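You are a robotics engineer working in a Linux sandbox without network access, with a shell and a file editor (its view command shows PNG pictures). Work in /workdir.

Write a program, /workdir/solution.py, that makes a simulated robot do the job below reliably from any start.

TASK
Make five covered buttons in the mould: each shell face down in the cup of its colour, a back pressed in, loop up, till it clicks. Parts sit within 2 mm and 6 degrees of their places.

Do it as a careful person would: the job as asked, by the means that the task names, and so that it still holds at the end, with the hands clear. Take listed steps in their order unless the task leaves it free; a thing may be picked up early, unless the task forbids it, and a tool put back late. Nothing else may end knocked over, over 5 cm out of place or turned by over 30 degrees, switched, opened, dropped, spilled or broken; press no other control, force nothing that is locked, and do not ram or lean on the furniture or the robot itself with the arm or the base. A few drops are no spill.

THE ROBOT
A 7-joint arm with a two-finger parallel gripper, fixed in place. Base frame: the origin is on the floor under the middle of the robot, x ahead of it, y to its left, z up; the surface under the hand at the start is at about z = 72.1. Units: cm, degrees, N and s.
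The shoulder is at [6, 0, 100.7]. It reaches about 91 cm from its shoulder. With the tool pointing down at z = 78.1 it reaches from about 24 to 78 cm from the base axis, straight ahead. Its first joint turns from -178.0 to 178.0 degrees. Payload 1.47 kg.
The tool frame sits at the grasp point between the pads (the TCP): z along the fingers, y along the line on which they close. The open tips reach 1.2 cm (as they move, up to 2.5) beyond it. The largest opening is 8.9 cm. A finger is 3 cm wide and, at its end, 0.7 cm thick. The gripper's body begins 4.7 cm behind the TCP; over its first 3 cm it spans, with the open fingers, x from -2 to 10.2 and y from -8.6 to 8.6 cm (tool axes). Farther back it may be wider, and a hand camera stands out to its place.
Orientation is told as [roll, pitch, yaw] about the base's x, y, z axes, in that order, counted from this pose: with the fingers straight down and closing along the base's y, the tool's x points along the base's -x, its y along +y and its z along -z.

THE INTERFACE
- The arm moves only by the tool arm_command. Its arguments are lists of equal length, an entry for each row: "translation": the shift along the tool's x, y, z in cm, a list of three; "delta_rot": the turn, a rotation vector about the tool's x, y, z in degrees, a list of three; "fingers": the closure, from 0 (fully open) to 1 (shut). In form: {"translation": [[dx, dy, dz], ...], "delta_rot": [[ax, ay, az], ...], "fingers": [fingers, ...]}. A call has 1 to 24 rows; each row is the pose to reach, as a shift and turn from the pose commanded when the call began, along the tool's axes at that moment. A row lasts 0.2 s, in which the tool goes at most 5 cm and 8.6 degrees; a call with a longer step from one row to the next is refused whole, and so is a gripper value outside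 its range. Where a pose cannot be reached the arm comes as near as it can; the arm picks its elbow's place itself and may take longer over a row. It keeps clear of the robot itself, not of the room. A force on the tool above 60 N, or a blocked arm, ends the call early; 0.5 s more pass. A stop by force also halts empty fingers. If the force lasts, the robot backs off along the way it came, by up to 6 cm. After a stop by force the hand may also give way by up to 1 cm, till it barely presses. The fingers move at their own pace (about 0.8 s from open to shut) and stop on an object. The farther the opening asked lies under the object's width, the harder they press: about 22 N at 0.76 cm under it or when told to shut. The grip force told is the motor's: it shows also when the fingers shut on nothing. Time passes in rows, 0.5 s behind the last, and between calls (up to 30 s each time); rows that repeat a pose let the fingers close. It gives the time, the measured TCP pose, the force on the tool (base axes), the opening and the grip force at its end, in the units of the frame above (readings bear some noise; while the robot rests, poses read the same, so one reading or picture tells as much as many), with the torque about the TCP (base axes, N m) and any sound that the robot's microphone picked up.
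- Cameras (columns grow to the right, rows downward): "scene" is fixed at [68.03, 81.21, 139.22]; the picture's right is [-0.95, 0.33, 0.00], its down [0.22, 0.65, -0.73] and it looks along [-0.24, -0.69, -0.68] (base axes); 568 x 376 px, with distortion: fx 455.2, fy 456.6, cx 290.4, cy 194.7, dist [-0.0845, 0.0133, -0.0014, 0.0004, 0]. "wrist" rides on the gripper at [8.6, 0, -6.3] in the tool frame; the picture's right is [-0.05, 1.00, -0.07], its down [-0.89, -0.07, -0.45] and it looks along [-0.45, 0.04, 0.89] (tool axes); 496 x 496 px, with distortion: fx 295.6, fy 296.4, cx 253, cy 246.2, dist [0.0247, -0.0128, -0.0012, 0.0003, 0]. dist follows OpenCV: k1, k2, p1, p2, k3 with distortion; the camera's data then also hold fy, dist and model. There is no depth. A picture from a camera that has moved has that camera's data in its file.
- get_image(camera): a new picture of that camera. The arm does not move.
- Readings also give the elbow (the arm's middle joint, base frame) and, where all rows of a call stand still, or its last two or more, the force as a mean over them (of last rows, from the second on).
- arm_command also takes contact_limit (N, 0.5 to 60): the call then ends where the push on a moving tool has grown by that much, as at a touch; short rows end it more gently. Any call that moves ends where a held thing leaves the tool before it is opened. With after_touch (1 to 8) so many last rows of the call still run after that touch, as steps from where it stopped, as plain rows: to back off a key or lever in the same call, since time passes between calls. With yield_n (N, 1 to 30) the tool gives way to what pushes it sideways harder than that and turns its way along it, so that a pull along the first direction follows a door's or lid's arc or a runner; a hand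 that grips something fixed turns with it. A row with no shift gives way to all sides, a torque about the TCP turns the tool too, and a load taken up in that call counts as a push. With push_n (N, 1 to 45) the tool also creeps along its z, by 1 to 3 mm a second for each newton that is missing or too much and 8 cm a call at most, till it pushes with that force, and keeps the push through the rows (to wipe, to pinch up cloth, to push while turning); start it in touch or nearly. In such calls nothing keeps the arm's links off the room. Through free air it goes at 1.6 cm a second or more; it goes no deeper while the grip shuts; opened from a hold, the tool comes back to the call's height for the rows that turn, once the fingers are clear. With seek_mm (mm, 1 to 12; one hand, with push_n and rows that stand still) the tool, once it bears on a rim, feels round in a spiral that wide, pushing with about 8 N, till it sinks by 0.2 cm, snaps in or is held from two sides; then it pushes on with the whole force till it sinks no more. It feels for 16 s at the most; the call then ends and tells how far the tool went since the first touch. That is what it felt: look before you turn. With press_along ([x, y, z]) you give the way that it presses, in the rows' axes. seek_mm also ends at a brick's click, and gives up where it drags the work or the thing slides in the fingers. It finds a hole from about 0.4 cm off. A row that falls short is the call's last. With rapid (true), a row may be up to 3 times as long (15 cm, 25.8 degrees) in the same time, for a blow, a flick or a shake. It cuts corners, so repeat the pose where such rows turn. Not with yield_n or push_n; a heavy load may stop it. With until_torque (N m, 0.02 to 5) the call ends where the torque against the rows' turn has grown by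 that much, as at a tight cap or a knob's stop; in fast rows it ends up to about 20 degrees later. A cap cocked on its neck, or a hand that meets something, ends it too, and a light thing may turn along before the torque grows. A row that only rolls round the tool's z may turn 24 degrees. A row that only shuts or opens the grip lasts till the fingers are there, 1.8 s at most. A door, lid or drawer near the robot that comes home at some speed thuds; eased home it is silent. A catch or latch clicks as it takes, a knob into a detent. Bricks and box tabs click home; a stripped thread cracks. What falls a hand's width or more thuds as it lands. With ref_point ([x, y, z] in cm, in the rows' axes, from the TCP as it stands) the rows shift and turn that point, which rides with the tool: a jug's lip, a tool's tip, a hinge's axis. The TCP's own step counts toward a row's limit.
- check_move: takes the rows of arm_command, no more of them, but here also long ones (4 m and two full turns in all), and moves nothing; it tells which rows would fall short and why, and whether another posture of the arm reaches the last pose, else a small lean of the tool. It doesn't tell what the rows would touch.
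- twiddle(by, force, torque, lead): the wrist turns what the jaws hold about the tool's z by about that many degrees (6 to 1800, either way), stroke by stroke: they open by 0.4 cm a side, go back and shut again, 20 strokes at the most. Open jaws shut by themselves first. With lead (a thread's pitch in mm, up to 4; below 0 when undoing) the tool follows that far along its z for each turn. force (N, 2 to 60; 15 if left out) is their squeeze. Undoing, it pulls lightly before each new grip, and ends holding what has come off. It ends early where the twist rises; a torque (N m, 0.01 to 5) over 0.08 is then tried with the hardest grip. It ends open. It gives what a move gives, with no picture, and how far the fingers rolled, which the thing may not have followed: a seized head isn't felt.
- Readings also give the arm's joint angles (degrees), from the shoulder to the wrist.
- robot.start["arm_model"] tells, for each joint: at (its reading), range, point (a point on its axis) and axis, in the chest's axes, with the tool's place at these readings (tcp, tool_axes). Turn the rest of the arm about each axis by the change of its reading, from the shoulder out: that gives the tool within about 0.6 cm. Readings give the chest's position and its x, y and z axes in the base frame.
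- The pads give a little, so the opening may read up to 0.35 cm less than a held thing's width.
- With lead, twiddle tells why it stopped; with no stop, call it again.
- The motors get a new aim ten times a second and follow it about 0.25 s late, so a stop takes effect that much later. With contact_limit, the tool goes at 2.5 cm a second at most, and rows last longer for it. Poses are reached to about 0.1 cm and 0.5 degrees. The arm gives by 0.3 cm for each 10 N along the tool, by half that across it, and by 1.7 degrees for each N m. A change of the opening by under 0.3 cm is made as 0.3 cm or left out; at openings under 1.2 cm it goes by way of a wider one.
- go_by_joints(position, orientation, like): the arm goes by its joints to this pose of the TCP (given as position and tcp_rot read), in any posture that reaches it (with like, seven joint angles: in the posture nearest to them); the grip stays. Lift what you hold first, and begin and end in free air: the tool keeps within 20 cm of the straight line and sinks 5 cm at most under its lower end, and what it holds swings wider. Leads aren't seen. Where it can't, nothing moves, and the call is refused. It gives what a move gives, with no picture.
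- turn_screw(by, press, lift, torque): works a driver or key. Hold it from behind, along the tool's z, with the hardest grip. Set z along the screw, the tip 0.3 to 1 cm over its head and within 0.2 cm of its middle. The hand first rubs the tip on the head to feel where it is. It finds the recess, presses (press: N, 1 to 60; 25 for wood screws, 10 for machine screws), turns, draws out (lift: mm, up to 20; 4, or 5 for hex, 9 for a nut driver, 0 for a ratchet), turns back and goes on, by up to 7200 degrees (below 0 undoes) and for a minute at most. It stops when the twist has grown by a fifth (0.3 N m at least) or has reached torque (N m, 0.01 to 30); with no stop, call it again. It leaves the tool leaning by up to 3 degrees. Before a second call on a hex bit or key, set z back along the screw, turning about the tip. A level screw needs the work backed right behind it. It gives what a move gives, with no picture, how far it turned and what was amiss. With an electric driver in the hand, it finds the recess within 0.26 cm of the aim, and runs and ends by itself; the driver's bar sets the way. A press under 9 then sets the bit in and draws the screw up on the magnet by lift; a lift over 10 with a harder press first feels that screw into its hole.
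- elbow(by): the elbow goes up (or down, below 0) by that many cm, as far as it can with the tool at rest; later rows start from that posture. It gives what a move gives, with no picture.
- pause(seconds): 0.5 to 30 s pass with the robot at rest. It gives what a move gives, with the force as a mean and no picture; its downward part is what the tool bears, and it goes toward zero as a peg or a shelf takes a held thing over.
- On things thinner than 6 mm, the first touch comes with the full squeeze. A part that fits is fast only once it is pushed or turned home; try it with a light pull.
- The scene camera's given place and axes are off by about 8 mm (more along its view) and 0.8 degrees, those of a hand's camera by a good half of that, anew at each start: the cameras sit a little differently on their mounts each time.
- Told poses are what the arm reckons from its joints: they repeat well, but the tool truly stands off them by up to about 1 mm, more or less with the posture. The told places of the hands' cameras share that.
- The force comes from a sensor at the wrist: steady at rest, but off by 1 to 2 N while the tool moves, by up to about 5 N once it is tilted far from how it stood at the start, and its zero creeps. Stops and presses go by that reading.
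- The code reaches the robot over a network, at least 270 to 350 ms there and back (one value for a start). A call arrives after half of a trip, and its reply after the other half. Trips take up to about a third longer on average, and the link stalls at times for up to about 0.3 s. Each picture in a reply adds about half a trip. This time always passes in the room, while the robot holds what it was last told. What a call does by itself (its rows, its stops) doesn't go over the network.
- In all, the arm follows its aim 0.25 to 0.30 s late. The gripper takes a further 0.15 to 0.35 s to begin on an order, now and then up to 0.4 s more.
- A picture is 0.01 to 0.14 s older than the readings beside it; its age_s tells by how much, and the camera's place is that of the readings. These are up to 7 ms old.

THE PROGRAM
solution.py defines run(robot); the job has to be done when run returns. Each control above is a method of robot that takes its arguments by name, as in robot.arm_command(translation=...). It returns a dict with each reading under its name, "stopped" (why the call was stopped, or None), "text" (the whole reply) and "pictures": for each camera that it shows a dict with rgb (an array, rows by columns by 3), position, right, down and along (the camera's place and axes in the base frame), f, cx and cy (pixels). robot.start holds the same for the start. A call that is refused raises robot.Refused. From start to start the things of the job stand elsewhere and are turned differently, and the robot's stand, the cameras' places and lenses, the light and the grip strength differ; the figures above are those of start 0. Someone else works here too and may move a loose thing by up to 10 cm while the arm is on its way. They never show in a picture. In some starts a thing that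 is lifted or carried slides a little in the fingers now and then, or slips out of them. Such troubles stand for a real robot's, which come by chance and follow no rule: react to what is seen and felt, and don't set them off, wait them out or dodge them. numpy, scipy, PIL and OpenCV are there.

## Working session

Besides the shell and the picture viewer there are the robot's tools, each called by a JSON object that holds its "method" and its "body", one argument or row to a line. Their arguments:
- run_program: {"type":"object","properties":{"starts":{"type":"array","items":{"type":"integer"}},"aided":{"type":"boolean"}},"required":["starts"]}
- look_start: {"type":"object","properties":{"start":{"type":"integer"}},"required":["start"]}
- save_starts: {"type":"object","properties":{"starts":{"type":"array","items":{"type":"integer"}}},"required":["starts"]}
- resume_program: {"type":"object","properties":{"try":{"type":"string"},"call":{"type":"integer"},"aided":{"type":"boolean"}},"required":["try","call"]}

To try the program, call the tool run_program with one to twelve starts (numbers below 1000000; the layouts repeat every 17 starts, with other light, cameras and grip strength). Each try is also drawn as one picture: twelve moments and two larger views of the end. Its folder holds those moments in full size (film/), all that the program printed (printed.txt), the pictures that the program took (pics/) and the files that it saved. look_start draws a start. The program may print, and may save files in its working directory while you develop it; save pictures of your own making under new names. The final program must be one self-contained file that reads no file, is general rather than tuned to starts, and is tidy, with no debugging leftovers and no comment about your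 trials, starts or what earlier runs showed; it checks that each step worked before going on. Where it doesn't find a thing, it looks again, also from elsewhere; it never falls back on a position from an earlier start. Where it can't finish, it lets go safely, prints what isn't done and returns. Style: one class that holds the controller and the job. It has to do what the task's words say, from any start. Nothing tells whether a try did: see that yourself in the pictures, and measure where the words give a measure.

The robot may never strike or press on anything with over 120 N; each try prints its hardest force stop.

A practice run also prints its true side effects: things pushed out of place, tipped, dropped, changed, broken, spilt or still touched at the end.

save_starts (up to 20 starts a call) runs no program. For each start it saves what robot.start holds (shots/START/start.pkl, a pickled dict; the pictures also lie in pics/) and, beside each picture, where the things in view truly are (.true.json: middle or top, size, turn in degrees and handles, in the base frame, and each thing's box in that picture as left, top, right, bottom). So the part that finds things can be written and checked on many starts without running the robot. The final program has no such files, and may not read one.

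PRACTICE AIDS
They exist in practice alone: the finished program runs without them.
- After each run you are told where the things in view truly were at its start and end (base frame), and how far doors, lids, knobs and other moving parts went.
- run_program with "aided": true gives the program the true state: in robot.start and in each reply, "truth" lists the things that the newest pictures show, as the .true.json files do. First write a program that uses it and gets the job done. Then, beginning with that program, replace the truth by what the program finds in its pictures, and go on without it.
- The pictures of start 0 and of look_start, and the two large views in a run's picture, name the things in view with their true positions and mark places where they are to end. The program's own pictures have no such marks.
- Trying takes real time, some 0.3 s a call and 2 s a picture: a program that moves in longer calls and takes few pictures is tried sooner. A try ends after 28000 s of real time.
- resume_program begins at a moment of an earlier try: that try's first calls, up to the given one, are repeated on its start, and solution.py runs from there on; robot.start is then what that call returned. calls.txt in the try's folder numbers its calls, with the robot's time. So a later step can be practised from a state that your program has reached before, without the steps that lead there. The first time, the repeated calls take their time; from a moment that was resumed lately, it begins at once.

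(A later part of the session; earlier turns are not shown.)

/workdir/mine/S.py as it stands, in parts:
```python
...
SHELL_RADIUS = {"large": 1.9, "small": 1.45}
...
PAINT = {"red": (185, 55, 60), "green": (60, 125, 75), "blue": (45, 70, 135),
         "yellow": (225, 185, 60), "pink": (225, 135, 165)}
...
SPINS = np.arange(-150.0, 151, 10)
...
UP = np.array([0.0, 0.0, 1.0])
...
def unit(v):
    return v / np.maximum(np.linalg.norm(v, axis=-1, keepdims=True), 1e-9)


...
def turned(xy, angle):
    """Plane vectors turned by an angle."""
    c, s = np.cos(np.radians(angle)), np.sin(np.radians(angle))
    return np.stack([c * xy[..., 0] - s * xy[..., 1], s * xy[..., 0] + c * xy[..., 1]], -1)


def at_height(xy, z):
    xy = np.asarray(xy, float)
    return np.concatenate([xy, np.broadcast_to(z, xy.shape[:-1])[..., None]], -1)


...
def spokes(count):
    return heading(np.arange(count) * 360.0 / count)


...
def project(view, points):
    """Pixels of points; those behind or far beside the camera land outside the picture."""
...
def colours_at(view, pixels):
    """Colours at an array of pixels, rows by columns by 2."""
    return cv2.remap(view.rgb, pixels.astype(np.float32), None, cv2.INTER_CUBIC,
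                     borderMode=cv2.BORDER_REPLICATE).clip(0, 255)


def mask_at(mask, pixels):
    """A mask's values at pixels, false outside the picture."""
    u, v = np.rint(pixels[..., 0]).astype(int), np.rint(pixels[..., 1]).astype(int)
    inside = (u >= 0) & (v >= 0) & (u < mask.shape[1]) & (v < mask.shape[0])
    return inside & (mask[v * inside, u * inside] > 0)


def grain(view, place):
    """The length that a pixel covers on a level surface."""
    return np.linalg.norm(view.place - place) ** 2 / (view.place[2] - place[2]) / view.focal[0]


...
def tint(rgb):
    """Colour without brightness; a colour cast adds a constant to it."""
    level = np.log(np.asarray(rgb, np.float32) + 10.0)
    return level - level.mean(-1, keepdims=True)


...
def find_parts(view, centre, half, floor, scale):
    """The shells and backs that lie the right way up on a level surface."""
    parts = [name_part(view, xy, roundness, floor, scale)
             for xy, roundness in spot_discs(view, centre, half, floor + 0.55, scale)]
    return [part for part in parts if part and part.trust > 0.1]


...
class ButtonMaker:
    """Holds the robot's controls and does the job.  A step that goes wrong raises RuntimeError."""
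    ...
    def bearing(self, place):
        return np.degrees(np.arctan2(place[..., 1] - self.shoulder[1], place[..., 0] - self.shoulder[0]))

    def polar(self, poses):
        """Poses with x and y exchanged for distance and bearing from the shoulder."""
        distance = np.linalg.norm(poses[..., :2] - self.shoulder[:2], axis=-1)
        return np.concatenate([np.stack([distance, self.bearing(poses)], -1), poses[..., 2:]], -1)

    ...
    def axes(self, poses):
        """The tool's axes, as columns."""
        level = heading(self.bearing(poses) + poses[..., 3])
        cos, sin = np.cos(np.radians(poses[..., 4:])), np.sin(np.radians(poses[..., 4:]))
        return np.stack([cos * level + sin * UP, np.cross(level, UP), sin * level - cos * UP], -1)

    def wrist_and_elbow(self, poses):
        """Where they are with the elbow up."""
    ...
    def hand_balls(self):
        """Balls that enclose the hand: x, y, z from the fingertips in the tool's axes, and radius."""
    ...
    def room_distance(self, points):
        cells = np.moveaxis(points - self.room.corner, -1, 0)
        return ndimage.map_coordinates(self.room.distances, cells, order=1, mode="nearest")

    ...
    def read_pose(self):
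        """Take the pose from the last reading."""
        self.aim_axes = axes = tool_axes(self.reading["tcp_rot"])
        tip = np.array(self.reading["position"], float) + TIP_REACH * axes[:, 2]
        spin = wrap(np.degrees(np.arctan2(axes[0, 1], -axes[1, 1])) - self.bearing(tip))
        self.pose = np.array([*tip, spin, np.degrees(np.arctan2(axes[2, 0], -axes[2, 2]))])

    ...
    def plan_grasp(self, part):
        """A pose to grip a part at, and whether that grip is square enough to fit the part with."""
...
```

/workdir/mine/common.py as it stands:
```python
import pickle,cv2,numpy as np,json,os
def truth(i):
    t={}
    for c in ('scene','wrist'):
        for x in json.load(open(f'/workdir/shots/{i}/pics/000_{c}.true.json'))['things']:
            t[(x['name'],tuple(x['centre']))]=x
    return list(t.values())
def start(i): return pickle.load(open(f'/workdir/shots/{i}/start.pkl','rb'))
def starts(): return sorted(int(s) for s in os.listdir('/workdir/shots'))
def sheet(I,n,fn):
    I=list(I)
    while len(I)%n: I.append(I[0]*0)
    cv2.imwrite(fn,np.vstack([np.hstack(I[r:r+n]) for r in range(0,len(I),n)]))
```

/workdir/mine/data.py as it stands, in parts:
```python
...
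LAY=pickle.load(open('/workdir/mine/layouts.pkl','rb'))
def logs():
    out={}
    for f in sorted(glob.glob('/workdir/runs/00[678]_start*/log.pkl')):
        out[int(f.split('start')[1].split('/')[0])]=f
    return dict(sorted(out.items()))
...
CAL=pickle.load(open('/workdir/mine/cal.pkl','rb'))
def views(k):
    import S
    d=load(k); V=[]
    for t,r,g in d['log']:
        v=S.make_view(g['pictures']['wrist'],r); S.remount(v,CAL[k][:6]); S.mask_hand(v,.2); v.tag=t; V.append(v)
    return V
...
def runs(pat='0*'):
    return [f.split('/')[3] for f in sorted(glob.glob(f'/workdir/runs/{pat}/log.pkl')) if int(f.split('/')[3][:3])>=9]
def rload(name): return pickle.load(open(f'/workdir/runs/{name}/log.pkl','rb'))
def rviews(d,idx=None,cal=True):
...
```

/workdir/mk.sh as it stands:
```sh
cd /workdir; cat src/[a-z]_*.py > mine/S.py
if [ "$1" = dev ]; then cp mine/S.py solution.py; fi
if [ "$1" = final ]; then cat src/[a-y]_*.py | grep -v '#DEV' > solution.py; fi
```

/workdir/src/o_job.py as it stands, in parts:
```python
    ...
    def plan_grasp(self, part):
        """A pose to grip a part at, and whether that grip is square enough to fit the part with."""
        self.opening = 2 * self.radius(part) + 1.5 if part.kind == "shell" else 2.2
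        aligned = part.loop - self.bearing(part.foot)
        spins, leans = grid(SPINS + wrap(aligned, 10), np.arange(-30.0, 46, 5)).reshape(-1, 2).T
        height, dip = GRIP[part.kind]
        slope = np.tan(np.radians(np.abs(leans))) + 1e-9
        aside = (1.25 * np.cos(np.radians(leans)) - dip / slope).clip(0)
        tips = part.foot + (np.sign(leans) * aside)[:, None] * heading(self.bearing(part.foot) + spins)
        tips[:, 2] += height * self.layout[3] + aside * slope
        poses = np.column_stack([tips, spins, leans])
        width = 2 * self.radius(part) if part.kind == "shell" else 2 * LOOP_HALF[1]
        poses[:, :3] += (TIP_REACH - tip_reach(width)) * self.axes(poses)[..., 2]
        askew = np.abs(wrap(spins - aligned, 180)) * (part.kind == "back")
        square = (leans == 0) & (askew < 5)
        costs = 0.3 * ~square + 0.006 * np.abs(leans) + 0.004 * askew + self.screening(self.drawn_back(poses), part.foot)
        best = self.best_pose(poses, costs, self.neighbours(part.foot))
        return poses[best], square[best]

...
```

View /workdir/mine/s.png

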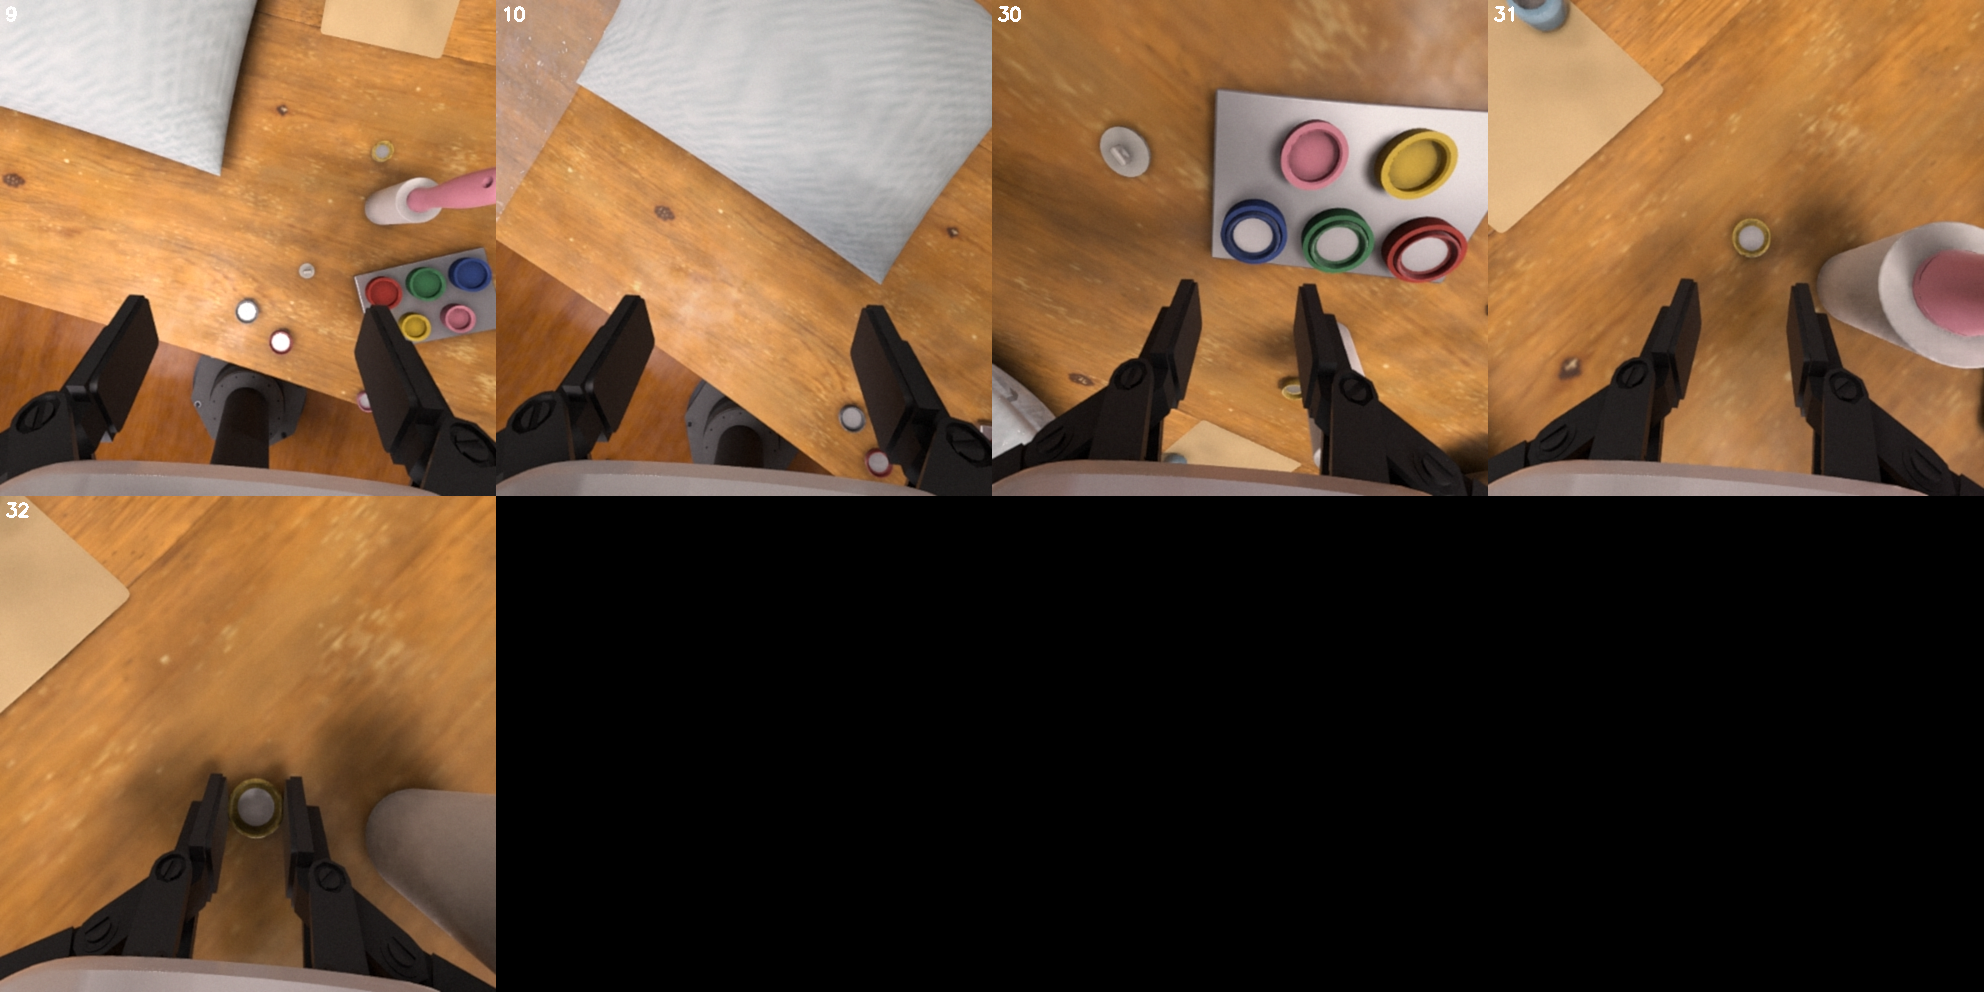

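```bash
cd /workdir/mine; ls ../runs/010_start20/film ../runs/010_start20 | head -40; python3 - <<'EOF'
from data import *
import S
d=rload('010_start20'); st=d['state']
print({k:st[k] for k in ('upper_arm','forearm','wrist_back','wrist_aside','shoulder','camera')})
print(d['start']['arm_model'])
import glob
I=[cv2.imread(f) for f in sorted(glob.glob('../runs/010_start20/film/*.png'))]
print([i.shape for i in I])
EOF
```

```text
../runs/010_start20:
calls.txt
film
film.png
log.pkl
notes.txt
pics
printed.txt
solution.py

../runs/010_start20/film:
00_0s.png
01_23s.png
02_51s.png
03_73s.png
04_102s.png
05_129s.png
06_158s.png
07_197s.png
08_247s.png
09_307s.png
10_362s.png
11_438s.png
{'upper_arm': np.float64(29.76989418859261), 'forearm': np.float64(35.11399436122299), 'wrist_back': np.float64(27.178931), 'wrist_aside': np.float64(7.598820831752318), 'shoulder': array([  6.02,   0.  , 100.71]), 'camera': array([ 8.91017842,  0.09444896, -8.47      ])}
{'at': [90.07, -42.87, -60.42, 117.21, -36.31, 87.92, -140.56], 'range': [[-175.0, 175.0], [-116.0, 118.0], [-175.0, 175.0], [-3.0, 181.0], [-175.0, 175.0], [-95.0, 178.0], [-175.0, 175.0]], 'point': [[6.0, 0.0, 0.0], [6.0, 0.0, 0.0], [6.02, -19.94, 21.47], [10.59, -18.03, 23.24], [40.14, 0.27, 28.23], [40.14, 0.27, 28.23], [46.01, 5.09, 18.53]], 'axis': [[0.0, 0.0, 1.0], [-1.0, -0.0011, 0.0], [0.0008, -0.6804, 0.7329], [-0.4943, 0.6368, 0.5917], [0.7727, 0.6337, -0.0364], [-0.6341, 0.7732, 0.0], [-0.0001, -0.0001, -1.0]], 'slides': [False, False, False, False, False, False, False], 'tcp': [46.01, 5.09, 3.55], 'tool_axes': [[-1.0, 0.0015, 0.0001], [0.0015, 1.0, -0.0001], [-0.0001, -0.0001, -1.0]]}
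[(400, 640, 3), (400, 640, 3), (400, 640, 3), (400, 640, 3), (400, 640, 3), (400, 640, 3), (400, 640, 3), (400, 640, 3), (400, 640, 3), (400, 640, 3), (400, 640, 3), (400, 640, 3)]
```

View /workdir/runs/010_start20/film.png

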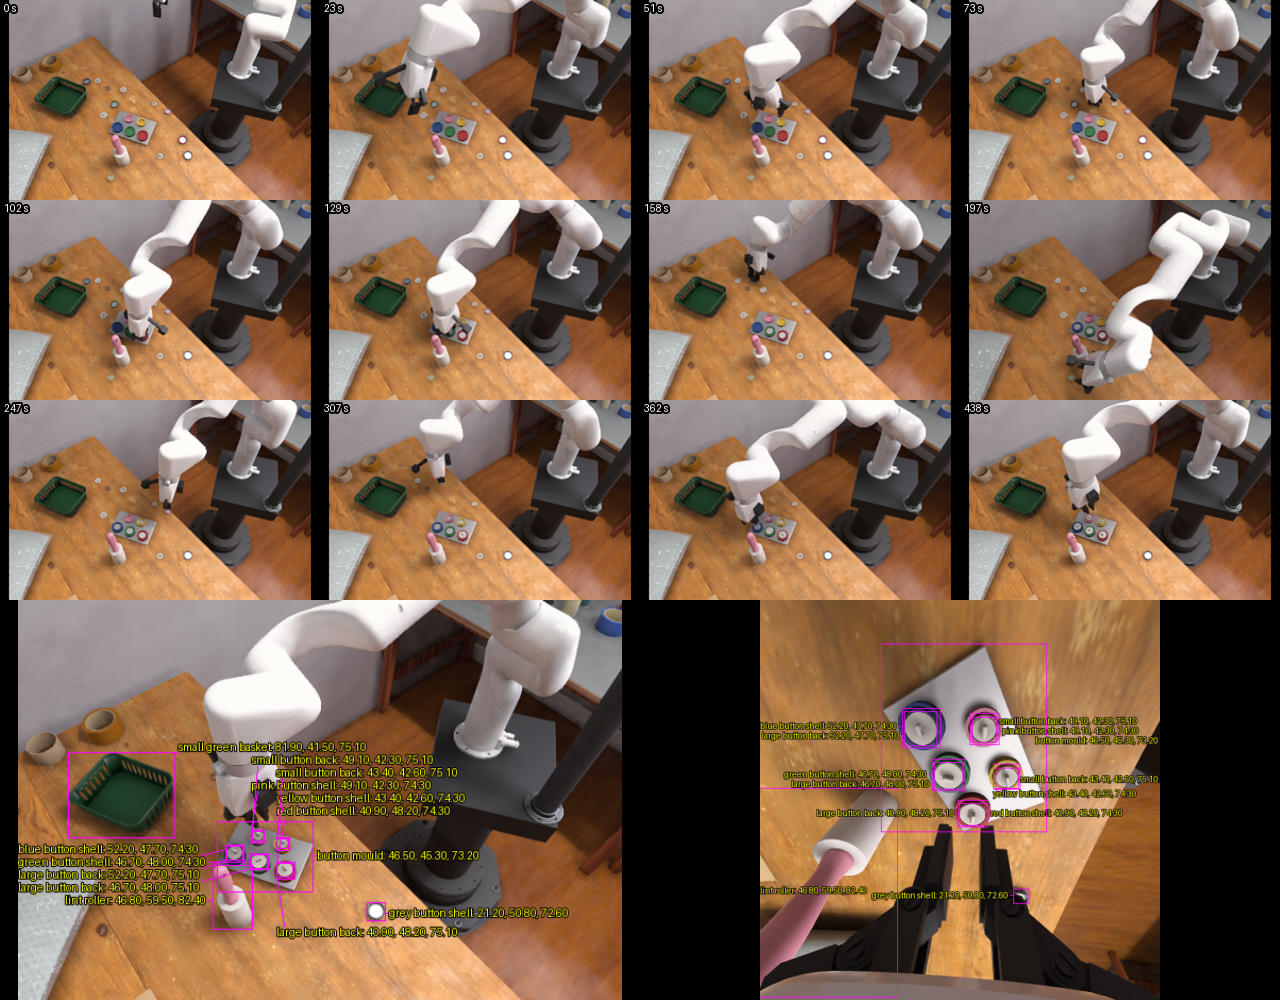

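```bash
cd /workdir/mine; cat >> data.py <<'EOF'
def job(d):
    import S,types
    J=S.ButtonMaker(types.SimpleNamespace(start=d['start'])); vars(J).update(d['state']); J.held=None
    return J
EOF
cat > t12.py <<'EOF'
from data import *
from S import *
np.set_printoptions(linewidth=250,precision=1,suppress=True)
for name,foot,rol,size in (('010_start20',[46.8,67.5],[45,59.8],'small'),('010_start31',[50,65.2],[46.4,54.8],'large')):
    d=rload(name); J=job(d)
    part=SimpleNamespace(kind='shell',size=size,foot=np.array([*foot,J.table]),loop=J.bearing(np.array(foot)))
    got={}
    J.best_pose=lambda p,c,n:(got.update(p=p),0)[1]
    J.plan_grasp(part); P=got['p']; sh=(len(SPINS),-1)
    balls=J.hand_balls(); hand=P[:,None,:3]+balls[:,:3]@np.swapaxes(J.axes(P),-1,-2)
    w,e=J.wrist_and_elbow(P); arm=w[:,None]+(e-w)[:,None]*np.linspace(0,.6,4)[:,None]
    C=np.concatenate([hand,arm],1); R=np.r_[balls[:,3],7.5,6.5,6,6]
    r=np.linalg.norm(C[...,:2]-rol,axis=-1); h=C[...,2]-J.table
    true=np.minimum(np.hypot((r-2.4).clip(0),(h-9.5).clip(0)),np.hypot((r-1.4).clip(0),(h-21).clip(0)))-R
    mp=J.room_distance(C)-R
    span=np.linalg.norm(w-J.shoulder,axis=-1)-J.upper_arm-J.forearm
    print(name,'leans',P[:,4].reshape(sh)[0,8:])
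    for i,s in enumerate(SPINS):
        if abs(s)<=90: print('%4d'%s,'true',true.min(1).reshape(sh)[i,8:],'map',mp.min(1).reshape(sh)[i,8:],'span',span.reshape(sh)[i,8:], mp.argmin(1).reshape(sh)[i,-2])
EOF
python3 t12.py
```

```text
010_start20 leans [10. 15. 20. 25. 30. 35. 40. 45.]
 -90 true [0.5 1.  1.4 1.7 2.1 2.2 2.3 2.3] map [-1.2  0.2  0.4 -0.4 -2.3 -4.1 -5.7 -6.5] span [6.5 6.7 7.  7.3 7.7 8.1 8.6 9.1] 25
 -80 true [-0.2  0.2  0.5  0.9  1.2  1.6  1.8  2. ] map [-1.3 -0.5 -0.3 -0.4 -2.4 -4.2 -5.9 -6.5] span [5.7 5.5 5.4 5.4 5.4 5.5 5.7 5.9] 25
 -70 true [-0.7 -0.5 -0.3 -0.   0.3  0.6  1.   1.3] map [-1.4 -1.  -0.9 -0.8 -1.9 -3.4 -4.2 -4.6] span [4.9 4.3 3.9 3.5 3.2 3.  2.8 2.8] 25
 -60 true [-1.  -1.  -0.9 -0.8 -0.6 -0.4 -0.1  0.3] map [-1.6 -1.4 -1.4 -1.4 -1.4 -1.4 -1.3 -1.3] span [ 4.2  3.2  2.4  1.7  1.1  0.6  0.1 -0.2] 7
 -50 true [-1.  -1.2 -1.3 -1.4 -1.4 -1.3 -1.1 -0.9] map [-1.7 -2.  -1.9 -1.8 -1.9 -2.  -2.1 -2.1] span [ 3.5  2.2  1.1  0.2 -0.7 -1.5 -2.2 -2.8] 7
 -40 true [-0.7 -1.1 -1.4 -1.6 -1.8 -2.  -2.  -1.9] map [-1.9 -2.1 -2.5 -2.4 -2.3 -2.4 -2.5 -2.5] span [ 2.9  1.3  0.  -1.2 -2.3 -3.3 -4.2 -4.9] 7
 -30 true [-0.5 -1.1 -1.5 -1.8 -2.1 -2.2 -2.1 -2. ] map [-2.2 -2.  -2.3 -2.5 -2.7 -3.  -2.8 -2.7] span [ 2.5  0.6 -0.9 -2.3 -3.6 -4.7 -5.7 -6.6] 9
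 -20 true [-0.8 -1.5 -2.1 -2.3 -2.7 -3.2 -3.3 -3.2] map [-2.6 -2.1 -2.6 -3.2 -3.4 -3.7 -3.8 -3.7] span [ 2.1  0.1 -1.5 -3.  -4.5 -5.7 -6.8 -7.7] 9
 -10 true [-1.3 -2.3 -2.7 -3.2 -3.5 -3.6 -4.  -4. ] map [-3.  -2.8 -3.  -3.8 -4.5 -4.4 -4.5 -4.5] span [ 1.9 -0.2 -1.9 -3.5 -5.  -6.3 -7.4 -8.2] 9
   0 true [-1.7 -3.  -3.8 -3.9 -4.  -4.  -4.  -4. ] map [-3.5 -3.5 -4.1 -4.1 -4.5 -4.5 -4.5 -4.5] span [ 1.8 -0.3 -2.  -3.7 -5.2 -6.5 -7.6 -8.4] 9
  10 true [-2.4 -3.5 -4.8 -5.  -4.4 -4.  -4.  -4. ] map [-3.9 -4.  -5.2 -4.8 -4.4 -4.5 -4.5 -4.5] span [ 1.9 -0.2 -1.9 -3.5 -5.  -6.3 -7.4 -8.2] 9
  20 true [-2.6 -3.7 -5.  -5.  -4.8 -3.9 -4.  -4. ] map [-4.4 -4.1 -4.8 -5.5 -5.5 -4.4 -4.5 -4.5] span [ 2.1  0.1 -1.5 -3.  -4.5 -5.7 -6.8 -7.7] 20
  30 true [-2.  -3.4 -4.4 -4.7 -4.  -4.  -4.  -4. ] map [-4.8 -4.1 -4.7 -4.7 -4.4 -4.5 -4.5 -4.5] span [ 2.5  0.6 -0.9 -2.3 -3.6 -4.7 -5.7 -6.6] 20
  40 true [-1.7 -2.7 -3.3 -3.6 -4.  -4.  -4.  -4. ] map [-5.2 -4.1 -3.9 -3.9 -4.4 -4.5 -4.5 -4.5] span [ 2.9  1.3  0.  -1.2 -2.3 -3.3 -4.2 -4.9] 20
  50 true [-1.7 -1.9 -2.4 -2.9 -3.  -3.5 -4.  -3.9] map [-5.4 -4.5 -3.  -3.2 -3.6 -3.8 -4.1 -4.5] span [ 3.5  2.2  1.1  0.2 -0.7 -1.5 -2.2 -2.8] 20
  60 true [-1.6 -1.6 -1.8 -2.1 -2.5 -2.8 -2.8 -2.6] map [-5.5 -4.8 -3.5 -2.6 -2.9 -3.1 -3.3 -3.3] span [ 4.2  3.2  2.4  1.7  1.1  0.6  0.1 -0.2] 20
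  70 true [-1.5 -1.5 -1.3 -1.6 -1.9 -2.  -2.  -2. ] map [-5.4 -5.  -3.7 -2.4 -2.5 -2.5 -2.5 -2.5] span [4.9 4.3 3.9 3.5 3.2 3.  2.8 2.8] 19
  80 true [-1.3 -1.3 -1.4 -1.6 -1.7 -1.7 -1.6 -1.5] map [-5.2 -4.7 -3.5 -2.2 -2.4 -2.  -1.7 -1.6] span [5.7 5.5 5.4 5.4 5.4 5.5 5.7 5.9] 18
  90 true [-1.1 -1.2 -1.2 -1.2 -1.1 -0.9 -0.7 -0.4] map [-4.9 -4.2 -3.  -1.9 -1.6 -1.2 -1.1 -1. ] span [6.5 6.7 7.  7.3 7.7 8.1 8.6 9.1] 18
010_start31 leans [10. 15. 20. 25. 30. 35. 40. 45.]
 -90 true [1.5 2.7 3.4 3.7 4.  4.4 4.7 4.9] map [-1.9 -0.7  0.6  1.8  2.3  2.3  1.6  0.2] span [6.3 6.5 6.8 7.1 7.4 7.9 8.4 8.9] 25
 -80 true [1.  2.1 2.6 2.8 3.1 3.4 3.7 4. ] map [-1.8 -0.9  0.3  1.4  1.6  1.9  2.1  1.4] span [5.5 5.3 5.2 5.2 5.2 5.3 5.5 5.7] 7
 -70 true [0.6 1.5 1.9 2.  2.2 2.4 2.6 2.8] map [-2.6 -1.9 -0.8  0.4  0.8  1.   1.1  1.2] span [4.7 4.1 3.7 3.3 3.  2.7 2.6 2.5] 7
 -60 true [0.1 0.8 1.3 1.3 1.5 1.5 1.6 1.7] map [-3.4 -2.8 -1.8 -1.  -0.3  0.3  0.3  0.3] span [ 4.   3.   2.2  1.5  0.9  0.4 -0.1 -0.4] 7
 -50 true [-0.4  0.2  0.8  0.6  0.5  0.6  0.7  0.8] map [-4.2 -3.8 -2.7 -2.3 -1.6 -0.6 -0.5 -0.3] span [ 3.3  2.   0.9 -0.  -0.9 -1.7 -2.4 -3. ] 8
 -40 true [-0.8 -0.4  0.2  0.3 -0.1 -0.4 -0.5 -0.4] map [-4.8 -4.6 -3.6 -3.2 -2.5 -1.4 -1.6 -1.6] span [ 2.7  1.1 -0.2 -1.4 -2.5 -3.5 -4.4 -5.2] 8
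 -30 true [-1.2 -1.  -0.4  0.3 -0.3 -0.9 -1.3 -1.5] map [-5.5 -5.4 -4.2 -3.8 -2.8 -1.5 -1.6 -2.2] span [ 2.3  0.4 -1.1 -2.5 -3.8 -4.9 -5.9 -6.8] 8
 -20 true [-1.6 -1.6 -1.  -0.  -0.4 -0.8 -1.3 -1.9] map [-6.  -5.9 -4.4 -3.8 -2.6 -2.5 -2.5 -2.8] span [ 1.9 -0.1 -1.7 -3.2 -4.7 -5.9 -7.  -7.9] 24
 -10 true [-1.9 -2.  -1.5 -1.4 -1.7 -1.9 -2.4 -2.5] map [-6.3 -6.2 -4.5 -4.1 -4.7 -3.8 -4.3 -5.1] span [ 1.7 -0.4 -2.1 -3.7 -5.2 -6.5 -7.6 -8.4] 24
   0 true [-2.2 -2.5 -2.  -2.6 -3.3 -3.6 -3.5 -4. ] map [-6.5 -6.  -4.3 -5.2 -5.8 -5.4 -5.5 -5.4] span [ 1.6 -0.5 -2.2 -3.9 -5.4 -6.7 -7.8 -8.6] 24
  10 true [-2.4 -2.8 -2.5 -3.3 -4.6 -5.  -4.8 -4. ] map [-6.4 -5.7 -4.1 -5.6 -5.3 -5.5 -5.  -4.5] span [ 1.7 -0.4 -2.1 -3.7 -5.2 -6.5 -7.6 -8.4] 24
  20 true [-2.4 -3.  -2.9 -3.3 -4.6 -5.  -4.8 -4. ] map [-6.3 -5.7 -4.1 -5.2 -5.5 -5.5 -5.5 -4.5] span [ 1.9 -0.1 -1.7 -3.2 -4.7 -5.9 -7.  -7.9] 24
  30 true [-2.3 -3.1 -3.2 -2.5 -3.3 -3.5 -3.5 -4. ] map [-6.3 -6.  -4.5 -4.2 -4.6 -4.  -4.8 -4.7] span [ 2.3  0.4 -1.1 -2.5 -3.8 -4.9 -5.9 -6.8] 24
  40 true [-2.2 -3.  -3.2 -2.7 -1.7 -1.9 -2.4 -2.5] map [-6.2 -6.3 -5.2 -3.8 -2.4 -2.4 -3.  -3.6] span [ 2.7  1.1 -0.2 -1.4 -2.5 -3.5 -4.4 -5.2] 21
  50 true [-2.  -2.8 -3.  -2.6 -1.6 -0.8 -1.3 -1.9] map [-5.9 -6.6 -5.9 -4.4 -2.8 -1.4 -1.8 -2.4] span [ 3.3  2.   0.9 -0.  -0.9 -1.7 -2.4 -3. ] 21
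  60 true [-1.8 -2.4 -2.6 -2.1 -1.2 -0.8 -1.2 -1.5] map [-5.6 -6.3 -5.8 -4.4 -2.8 -1.4 -1.6 -1.8] span [ 4.   3.   2.2  1.5  0.9  0.4 -0.1 -0.4] 19
  70 true [-1.6 -2.  -1.9 -1.4 -0.5 -0.4 -0.4 -0.4] map [-5.  -5.3 -4.9 -3.6 -2.1 -0.7 -0.9 -0.8] span [4.7 4.1 3.7 3.3 3.  2.7 2.6 2.5] 19
  80 true [-1.2 -1.4 -1.1 -0.4  0.5  0.6  0.8  0.8] map [-4.4 -4.2 -3.6 -2.5 -1.   0.1  0.  -0.1] span [5.5 5.3 5.2 5.2 5.2 5.3 5.5 5.7] 18
  90 true [-0.8 -0.7 -0.2  0.6  1.5  1.5  1.6  1.8] map [-3.7 -3.1 -2.3 -1.1  0.   0.6  0.1 -0.3] span [6.3 6.5 6.8 7.1 7.4 7.9 8.4 8.9] 7
```

```bash
cd /workdir; sed -i 's/np.arange(-30.0, 46, 5)/np.arange(-30.0, 66, 5)/; s/^SPINS = .*/SPINS = np.arange(-150.0, 151, 5)/' src/*.py; sed -i 's/2 \* self.radius(part) + 1.5 if/2 * self.radius(part) + 1.1 if/' src/o_job.py; sh mk.sh; cd mine; sed -i 's/,8:\]/,12:]/g; s/abs(s)<=90/-70<=s<=-30/' t12.py; python3 t12.py
```

```text
010_start20 leans [30. 35. 40. 45. 50. 55. 60. 65.]
 -70 true [0.4 0.8 1.1 1.5 1.6 1.8 1.9 2. ] map [-1.9 -3.4 -4.2 -4.6 -4.2 -4.  -3.3 -4.3] span [3.2 3.  2.8 2.8 2.8 2.9 3.2 3.5] 25
 -65 true [0.  0.3 0.6 1.  1.3 1.4 1.5 1.6] map [-1.2 -2.3 -2.7 -2.9 -2.7 -2.3 -2.1 -3.5] span [2.1 1.7 1.4 1.3 1.2 1.2 1.3 1.5] 25
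 -60 true [-0.4 -0.2  0.1  0.4  0.7  1.   1.1  1.2] map [-1.2 -1.2 -1.3 -1.3 -1.  -0.7 -0.8 -1.9] span [ 1.1  0.6  0.1 -0.2 -0.4 -0.5 -0.5 -0.3] 25
 -55 true [-0.8 -0.6 -0.4 -0.1  0.1  0.4  0.7  0.8] map [-1.5 -1.5 -1.5 -1.4 -1.3 -1.  -0.7 -0.4] span [ 0.2 -0.5 -1.1 -1.5 -1.9 -2.1 -2.2 -2.1] 7
 -50 true [-1.2 -1.1 -0.9 -0.7 -0.4 -0.2  0.1  0.3] map [-1.7 -1.8 -1.9 -1.9 -1.8 -1.5 -1.2 -0.9] span [-0.7 -1.5 -2.2 -2.8 -3.2 -3.5 -3.7 -3.7] 7
 -45 true [-1.4 -1.5 -1.4 -1.2 -1.  -0.8 -0.6 -0.3] map [-1.9 -2.  -2.2 -2.3 -2.4 -2.2 -1.8 -1.5] span [-1.6 -2.5 -3.3 -3.9 -4.5 -4.8 -5.1 -5.2] 7
 -40 true [-1.6 -1.8 -1.8 -1.7 -1.6 -1.4 -1.2 -1. ] map [-2.3 -2.3 -2.4 -2.5 -2.5 -2.5 -2.3 -2. ] span [-2.3 -3.3 -4.2 -4.9 -5.5 -6.  -6.3 -6.4] 7
 -35 true [-1.7 -2.  -2.  -2.  -2.  -2.  -1.8 -1.6] map [-2.4 -2.5 -2.5 -2.5 -2.5 -2.5 -2.5 -2.5] span [-3.  -4.1 -5.  -5.8 -6.5 -7.  -7.3 -7.5] 7
 -30 true [-2.1 -2.2 -2.1 -2.  -2.  -2.  -2.  -2. ] map [-2.7 -3.  -2.8 -2.7 -2.5 -2.5 -2.5 -2.5] span [-3.6 -4.7 -5.7 -6.6 -7.3 -7.8 -8.1 -8.3] 7
010_start31 leans [30. 35. 40. 45. 50. 55. 60. 65.]
 -70 true [2.4 2.6 2.8 3.  3.3 3.5 3.7 4. ] map [ 1.   1.2  1.3  1.4  0.8 -1.1 -2.8 -4.1] span [3.  2.7 2.6 2.5 2.6 2.7 2.9 3.3] 25
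 -65 true [2.  2.1 2.3 2.5 2.7 2.9 3.1 3.3] map [ 0.4  0.8  0.9  0.9  1.   0.1 -1.2 -2.7] span [1.9 1.5 1.2 1.  1.  1.  1.1 1.3] 25
 -60 true [1.7 1.7 1.8 1.9 2.1 2.3 2.4 2.6] map [-0.3  0.5  0.5  0.5  0.4  0.5  0.3 -0.9] span [ 0.9  0.4 -0.1 -0.4 -0.6 -0.7 -0.7 -0.6] 25
 -55 true [1.2 1.3 1.4 1.4 1.5 1.7 1.8 1.9] map [-1.  -0.   0.2  0.1  0.  -0.  -0.  -0. ] span [-0.  -0.7 -1.3 -1.7 -2.1 -2.3 -2.4 -2.3] 7
 -50 true [0.7 0.8 0.9 1.  1.  1.1 1.2 1.3] map [-1.6 -0.6 -0.4 -0.1 -0.4 -0.5 -0.5 -0.6] span [-0.9 -1.7 -2.4 -3.  -3.4 -3.7 -3.9 -3.9] 7
 -45 true [0.3 0.2 0.3 0.4 0.6 0.5 0.6 0.6] map [-2.1 -1.1 -0.9 -0.9 -0.8 -0.9 -1.  -1.1] span [-1.8 -2.7 -3.5 -4.1 -4.7 -5.  -5.3 -5.4] 7
 -40 true [ 0.  -0.2 -0.3 -0.2 -0.1  0.1  0.   0. ] map [-2.5 -1.4 -1.4 -1.5 -1.3 -1.4 -1.4 -1.6] span [-2.5 -3.5 -4.4 -5.2 -5.7 -6.2 -6.5 -6.7] 8
 -35 true [-0.1 -0.5 -0.7 -0.8 -0.8 -0.7 -0.5 -0.5] map [-2.7 -1.5 -1.5 -2.3 -1.9 -1.9 -2.1 -2.3] span [-3.2 -4.3 -5.2 -6.  -6.7 -7.2 -7.5 -7.7] 8
 -30 true [-0.2 -0.7 -1.1 -1.4 -1.5 -1.5 -1.4 -1.2] map [-2.8 -1.5 -1.5 -2.1 -2.5 -2.4 -2.5 -2.5] span [-3.8 -4.9 -5.9 -6.8 -7.5 -8.  -8.3 -8.6] 8
```

```bash
cd /workdir/mine; cat > t13.py <<'EOF'
from data import *
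from S import *
np.set_printoptions(linewidth=250,precision=2,suppress=True)
def allsets():
    for k in logs():
        V=views(k)
        for v in V: v.truth=LAY[k%17]
        yield 'c%d'%k,V,CAL[k][6],CAL[k][7:]
    for name in runs():
        d=rload(name); yield name,rviews(d),d['state']['table'],d['state']['layout']
if __name__=='__main__':
  for name,V,table,layout in allsets():
    s=layout[3]
    bare=np.array([[-7.5, -4.5], [7.5, -4.5], [-7.5, -2.5], [7.5, -2.5], [0.0, -4.8]])
    P=at_height(layout[:2]+turned(bare*s,layout[2]),table+1.2*s)
    C=np.concatenate([colours_at(v,project(v,P[None]))[0][mask_at(v.open,project(v,P))] for v in V[:16]]); C=C[C.max(1)<235]
    cast=np.median(tint(C),0)
    out={}
    for v in V:
        for t in v.truth:
            if 'shell' in t['name'] and (name[0]=='c' or t['centre'][2]<table+1):
                f=at_height(t['centre'][:2],table); size='large' if t['size'][0]>3.3 else 'small'
                if grain(v,f)>.12 or not mask_at(v.open,project(v,f+2*spokes(8))).all(): continue
                ps=find_parts(v,f,4,table,s); ps=[p for p in ps if np.linalg.norm(p.foot-f)<1]
                if not ps: continue
                rim=np.median(colours_at(v,project(v,ps[0].foot+s*(.85*UP+(SHELL_RADIUS[size]-.2)*spokes(48)[None])))[0],0)
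                out.setdefault(t['name'].split()[0],[]).append(tint(rim)-cast)
    paints=dict(zip(PAINT,tint(list(PAINT.values())))); paints['grey']=paints['blue']
    print(name,cast,' '.join('%s %.2f..%.2f/%.2f'%(c,*np.sort(np.array(o)@paints[c]/(paints[c]@paints[c]))[[0,-1]],np.linalg.norm(np.cross(o,unit(paints[c])),axis=1).max()) for c,o in sorted(out.items())))
EOF
python3 t13.py
```

```text
c0 [ 0.04 -0.   -0.04] blue 0.49..0.49/0.02 green 0.43..0.61/0.05 grey 0.02..0.03/0.00 pink 0.81..0.88/0.04 red 0.58..0.80/0.01 yellow 0.68..0.68/0.05
c1 [-0.03 -0.    0.03] green 0.45..0.51/0.02 grey 0.02..0.02/0.01 red 0.41..0.52/0.06 yellow 0.58..0.63/0.03
c2 [-0.02 -0.02  0.04] blue 0.48..0.48/0.06 green 0.41..0.51/0.02 grey -0.02..0.03/0.00 pink 0.69..0.77/0.07 red 0.59..0.60/0.09 yellow 0.63..0.63/0.02
c3 [ 0.01 -0.02  0.01] blue 0.41..0.45/0.04 green 0.48..0.48/0.02 grey -0.04..-0.04/0.00 pink 0.68..0.85/0.06 red 0.35..0.44/0.04
c4 [ 0.   -0.03  0.03] blue 0.49..0.51/0.03 green 0.52..0.58/0.06 grey -0.02..0.04/0.01 pink 0.75..0.82/0.05 red 0.59..0.59/0.04 yellow 0.60..0.60/0.04
c5 [ 0.02  0.02 -0.04] blue 0.45..0.50/0.03 green 0.33..0.44/0.02 grey -0.05..-0.02/0.00 pink 0.66..0.68/0.04 red 0.54..0.60/0.06 yellow 0.54..0.67/0.04
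c6 [ 0.02 -0.02  0.01] blue 0.46..0.51/0.02 green 0.38..0.50/0.05 grey -0.01..0.02/0.00 pink 0.70..0.70/0.03 red 0.48..0.58/0.01 yellow 0.55..0.68/0.06
c7 [ 0.07 -0.04 -0.03] blue 0.26..0.45/0.03 green 0.55..0.55/0.04 grey -0.00..-0.00/0.01 pink 0.63..0.71/0.03 red 0.51..0.58/0.05 yellow 0.58..0.62/0.06
c8 [ 0.03 -0.03  0.  ] blue 0.30..0.30/0.01 green 0.44..0.48/0.05 grey 0.04..0.04/0.00 pink 0.69..0.92/0.02 red 0.47..0.56/0.03 yellow 0.51..0.51/0.06
c9 [ 0.01  0.02 -0.03] blue 0.55..0.55/0.04 green 0.53..0.64/0.03 grey 0.01..0.04/0.01 pink 0.78..0.80/0.05 red 0.64..0.64/0.08 yellow 0.70..0.77/0.02
c10 [ 0.04 -0.01 -0.03] blue 0.48..0.52/0.04 green 0.33..0.54/0.06 grey 0.00..0.03/0.00 pink 0.78..0.87/0.06 red 0.46..0.61/0.05 yellow 0.71..0.71/0.04
c11 [ 0.06 -0.03 -0.03] green 0.39..0.56/0.03 grey -0.00..-0.00/0.01 red 0.61..0.61/0.10 yellow 0.65..0.68/0.03
c12 [ 0.05  0.02 -0.07] blue 0.50..0.58/0.04 green 0.56..0.61/0.05 grey 0.01..0.01/0.01 pink 0.79..0.79/0.05 red 0.52..0.78/0.10
c13 [ 0.01  0.01 -0.02] blue 0.59..0.59/0.02 green 0.40..0.42/0.05 pink 0.80..0.90/0.02 red 0.62..0.65/0.03 yellow 0.66..0.66/0.06
c14 [ 0.01  0.   -0.01] blue 0.50..0.53/0.03 green 0.61..0.64/0.05 grey 0.04..0.04/0.00 pink 0.87..0.87/0.02 yellow 0.65..0.65/0.04
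c15 [-0.04 -0.05  0.09] blue 0.47..0.55/0.03 green 0.53..0.67/0.08 grey -0.07..-0.07/0.00 pink 0.85..0.85/0.05 red 0.44..0.67/0.02 yellow 0.70..0.76/0.04
c16 [ 0.05  0.   -0.05] blue 0.51..0.54/0.04 green 0.54..0.54/0.00 grey -0.04..0.03/0.02 pink 0.78..1.02/0.09 red 0.71..0.71/0.07 yellow 0.66..0.72/0.03
009_start0 [ 0.05 -0.   -0.04] blue 0.42..0.42/0.02 green 0.54..0.54/0.01 grey 0.03..0.05/0.00 pink 0.82..0.82/0.00 red 0.68..0.68/0.00 yellow 0.72..0.72/0.04
009_start15 [-0.04 -0.05  0.09] blue 0.32..0.52/0.02 green 0.56..0.56/0.07 grey -0.02..0.04/0.01 pink 0.74..0.87/0.04 red 0.58..0.68/0.03 yellow 0.70..0.70/0.05
010_start18 [-0.06  0.03  0.03] blue 0.51..0.54/0.04 grey -0.05..0.02/0.01 pink 0.77..0.82/0.03 red 0.52..0.52/0.04 yellow 0.67..0.67/0.03
010_start20 [ 0.05 -0.02 -0.02] blue 0.47..0.48/0.07 green 0.46..0.48/0.01 grey 0.04..0.05/0.01 pink 0.70..0.70/0.03 red 0.54..0.54/0.04 yellow 0.52..0.63/0.03
010_start22 [ 0.06 -0.03 -0.03] blue 0.30..0.56/0.09 green 0.46..0.46/0.02 grey -0.18..0.02/0.03 pink 0.89..1.00/0.11 red 0.67..0.67/0.16 yellow 0.80..0.87/0.00
010_start25 [-0.05 -0.02  0.07] blue 0.44..0.49/0.06 green 0.42..0.53/0.02 pink 0.52..0.88/0.08 red 0.43..0.63/0.10 yellow 0.60..0.69/0.03
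010_start29 [ 0.01  0.   -0.01] blue 0.48..0.62/0.03 green 0.67..0.81/0.09 grey -0.03..0.04/0.03 red 0.73..0.73/0.04 yellow 0.56..0.81/0.08
010_start31 [ 0.04 -0.01 -0.03] blue 0.45..0.51/0.02 green 0.38..0.38/0.04 grey -0.07..0.00/0.02 pink 0.69..0.83/0.03 red 0.40..0.58/0.00 yellow 0.60..0.67/0.07
```

```bash
cd /workdir/mine; cat > t14.py <<'EOF'
from data import *
from S import *
np.set_printoptions(linewidth=250,precision=0,suppress=True)
R=[]
for name in runs():
    d=rload(name); J=job(d)
    for n,k,o in d['calls'][3:]:
        if 'position' not in o: continue
        J.reading=o; J.read_pose(); p=J.pose; ax=J.axes(p); w,e=J.wrist_and_elbow(p)
        f=unit(w-e); f=unit(f-0.22*unit(UP-f*f[2]))
        f2=unit(w-e); f2=unit(f2+0.22*unit(UP-f2*f2[2]))
        row=[*J.polar(p),*o['joint angles']]
        for g in (f,unit(w-e),f2):
            l=g@ax; row+=[np.degrees(np.arccos(l[2])),np.degrees(np.arctan2(l[1],l[0]))]
        R.append(row)
R=np.array(R)
print(R[np.abs(R[:,4])>8][::25])
print('j7 max',np.abs(R[:,11]).max(),'j6 min',R[:,10].min(),'j5',np.abs(R[:,9]).max(),'j3',np.abs(R[:,7]).max())
print(R[np.abs(R[:,11])>160][::5])
EOF
python3 t14.py
```

```text
[[  42.    3.  101.   -0.   25.   16.  -33.  -12.  145.  -11.   42.    8.   42.   -0.   54.   -0.   67.   -0.]
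 [  77.   16.   73.  -26.   25.   24.   62.   -8.   67.  -11.   31.   40.   32.  -48.   44.  -41.   56.  -36.]
 [  44.   53.   73.  120.  -10.   28.   17.   26.  138.  -38.   26.  -86.   22.   92.   34.  102.   46.  106.]
 [  42.   51.  101.   -0.   25.   60.  -32.   -8.  145.   -7.   42.    6.   42.   -1.   54.   -1.   67.   -0.]
 [  61.    7.   79. -154.  -15.   52.   46.  -56.  104.   63.   48.  112.   29. -138.   41. -143.   53. -146.]
 [  62.   27.  100.    0.   28.   43.    6.  -17.  110.    3.   35.   -2.   35.    0.   48.    0.   60.    0.]
 [  52.   61.   73.  -50.   40.   89.   27.  -20.  128.  -79.   26.  135.   36. -155.   37. -134.   41. -115.]
 [  42.    2.  101.   -0.   25.   17.  -33.  -13.  144.  -12.   44.    9.   43.   -1.   56.   -0.   68.   -0.]
 [  62.   25.  101.    0.   28.   42.    7.  -17.  110.    4.   35.   -3.   36.    0.   48.    0.   60.    0.]
 [  69.   15.   79.  -71.  -10.   20.   62.  -19.   49.   26.   77.   59.   74.  -65.   86.  -67.   98.  -69.]
 [  74.   87.  101.   -0.   30.   78.   30.   12.   78.   -9.   43.    5.   43.   -0.   55.   -0.   67.   -0.]
 [  58.   68.   79. -120.  -10.   89.   31.  -27.  106.   32.   46.   95.   41. -106.   53. -109.   66. -112.]]
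j7 max 151.1 j6 min -42.8 j5 117.1 j3 62.2
[]
```

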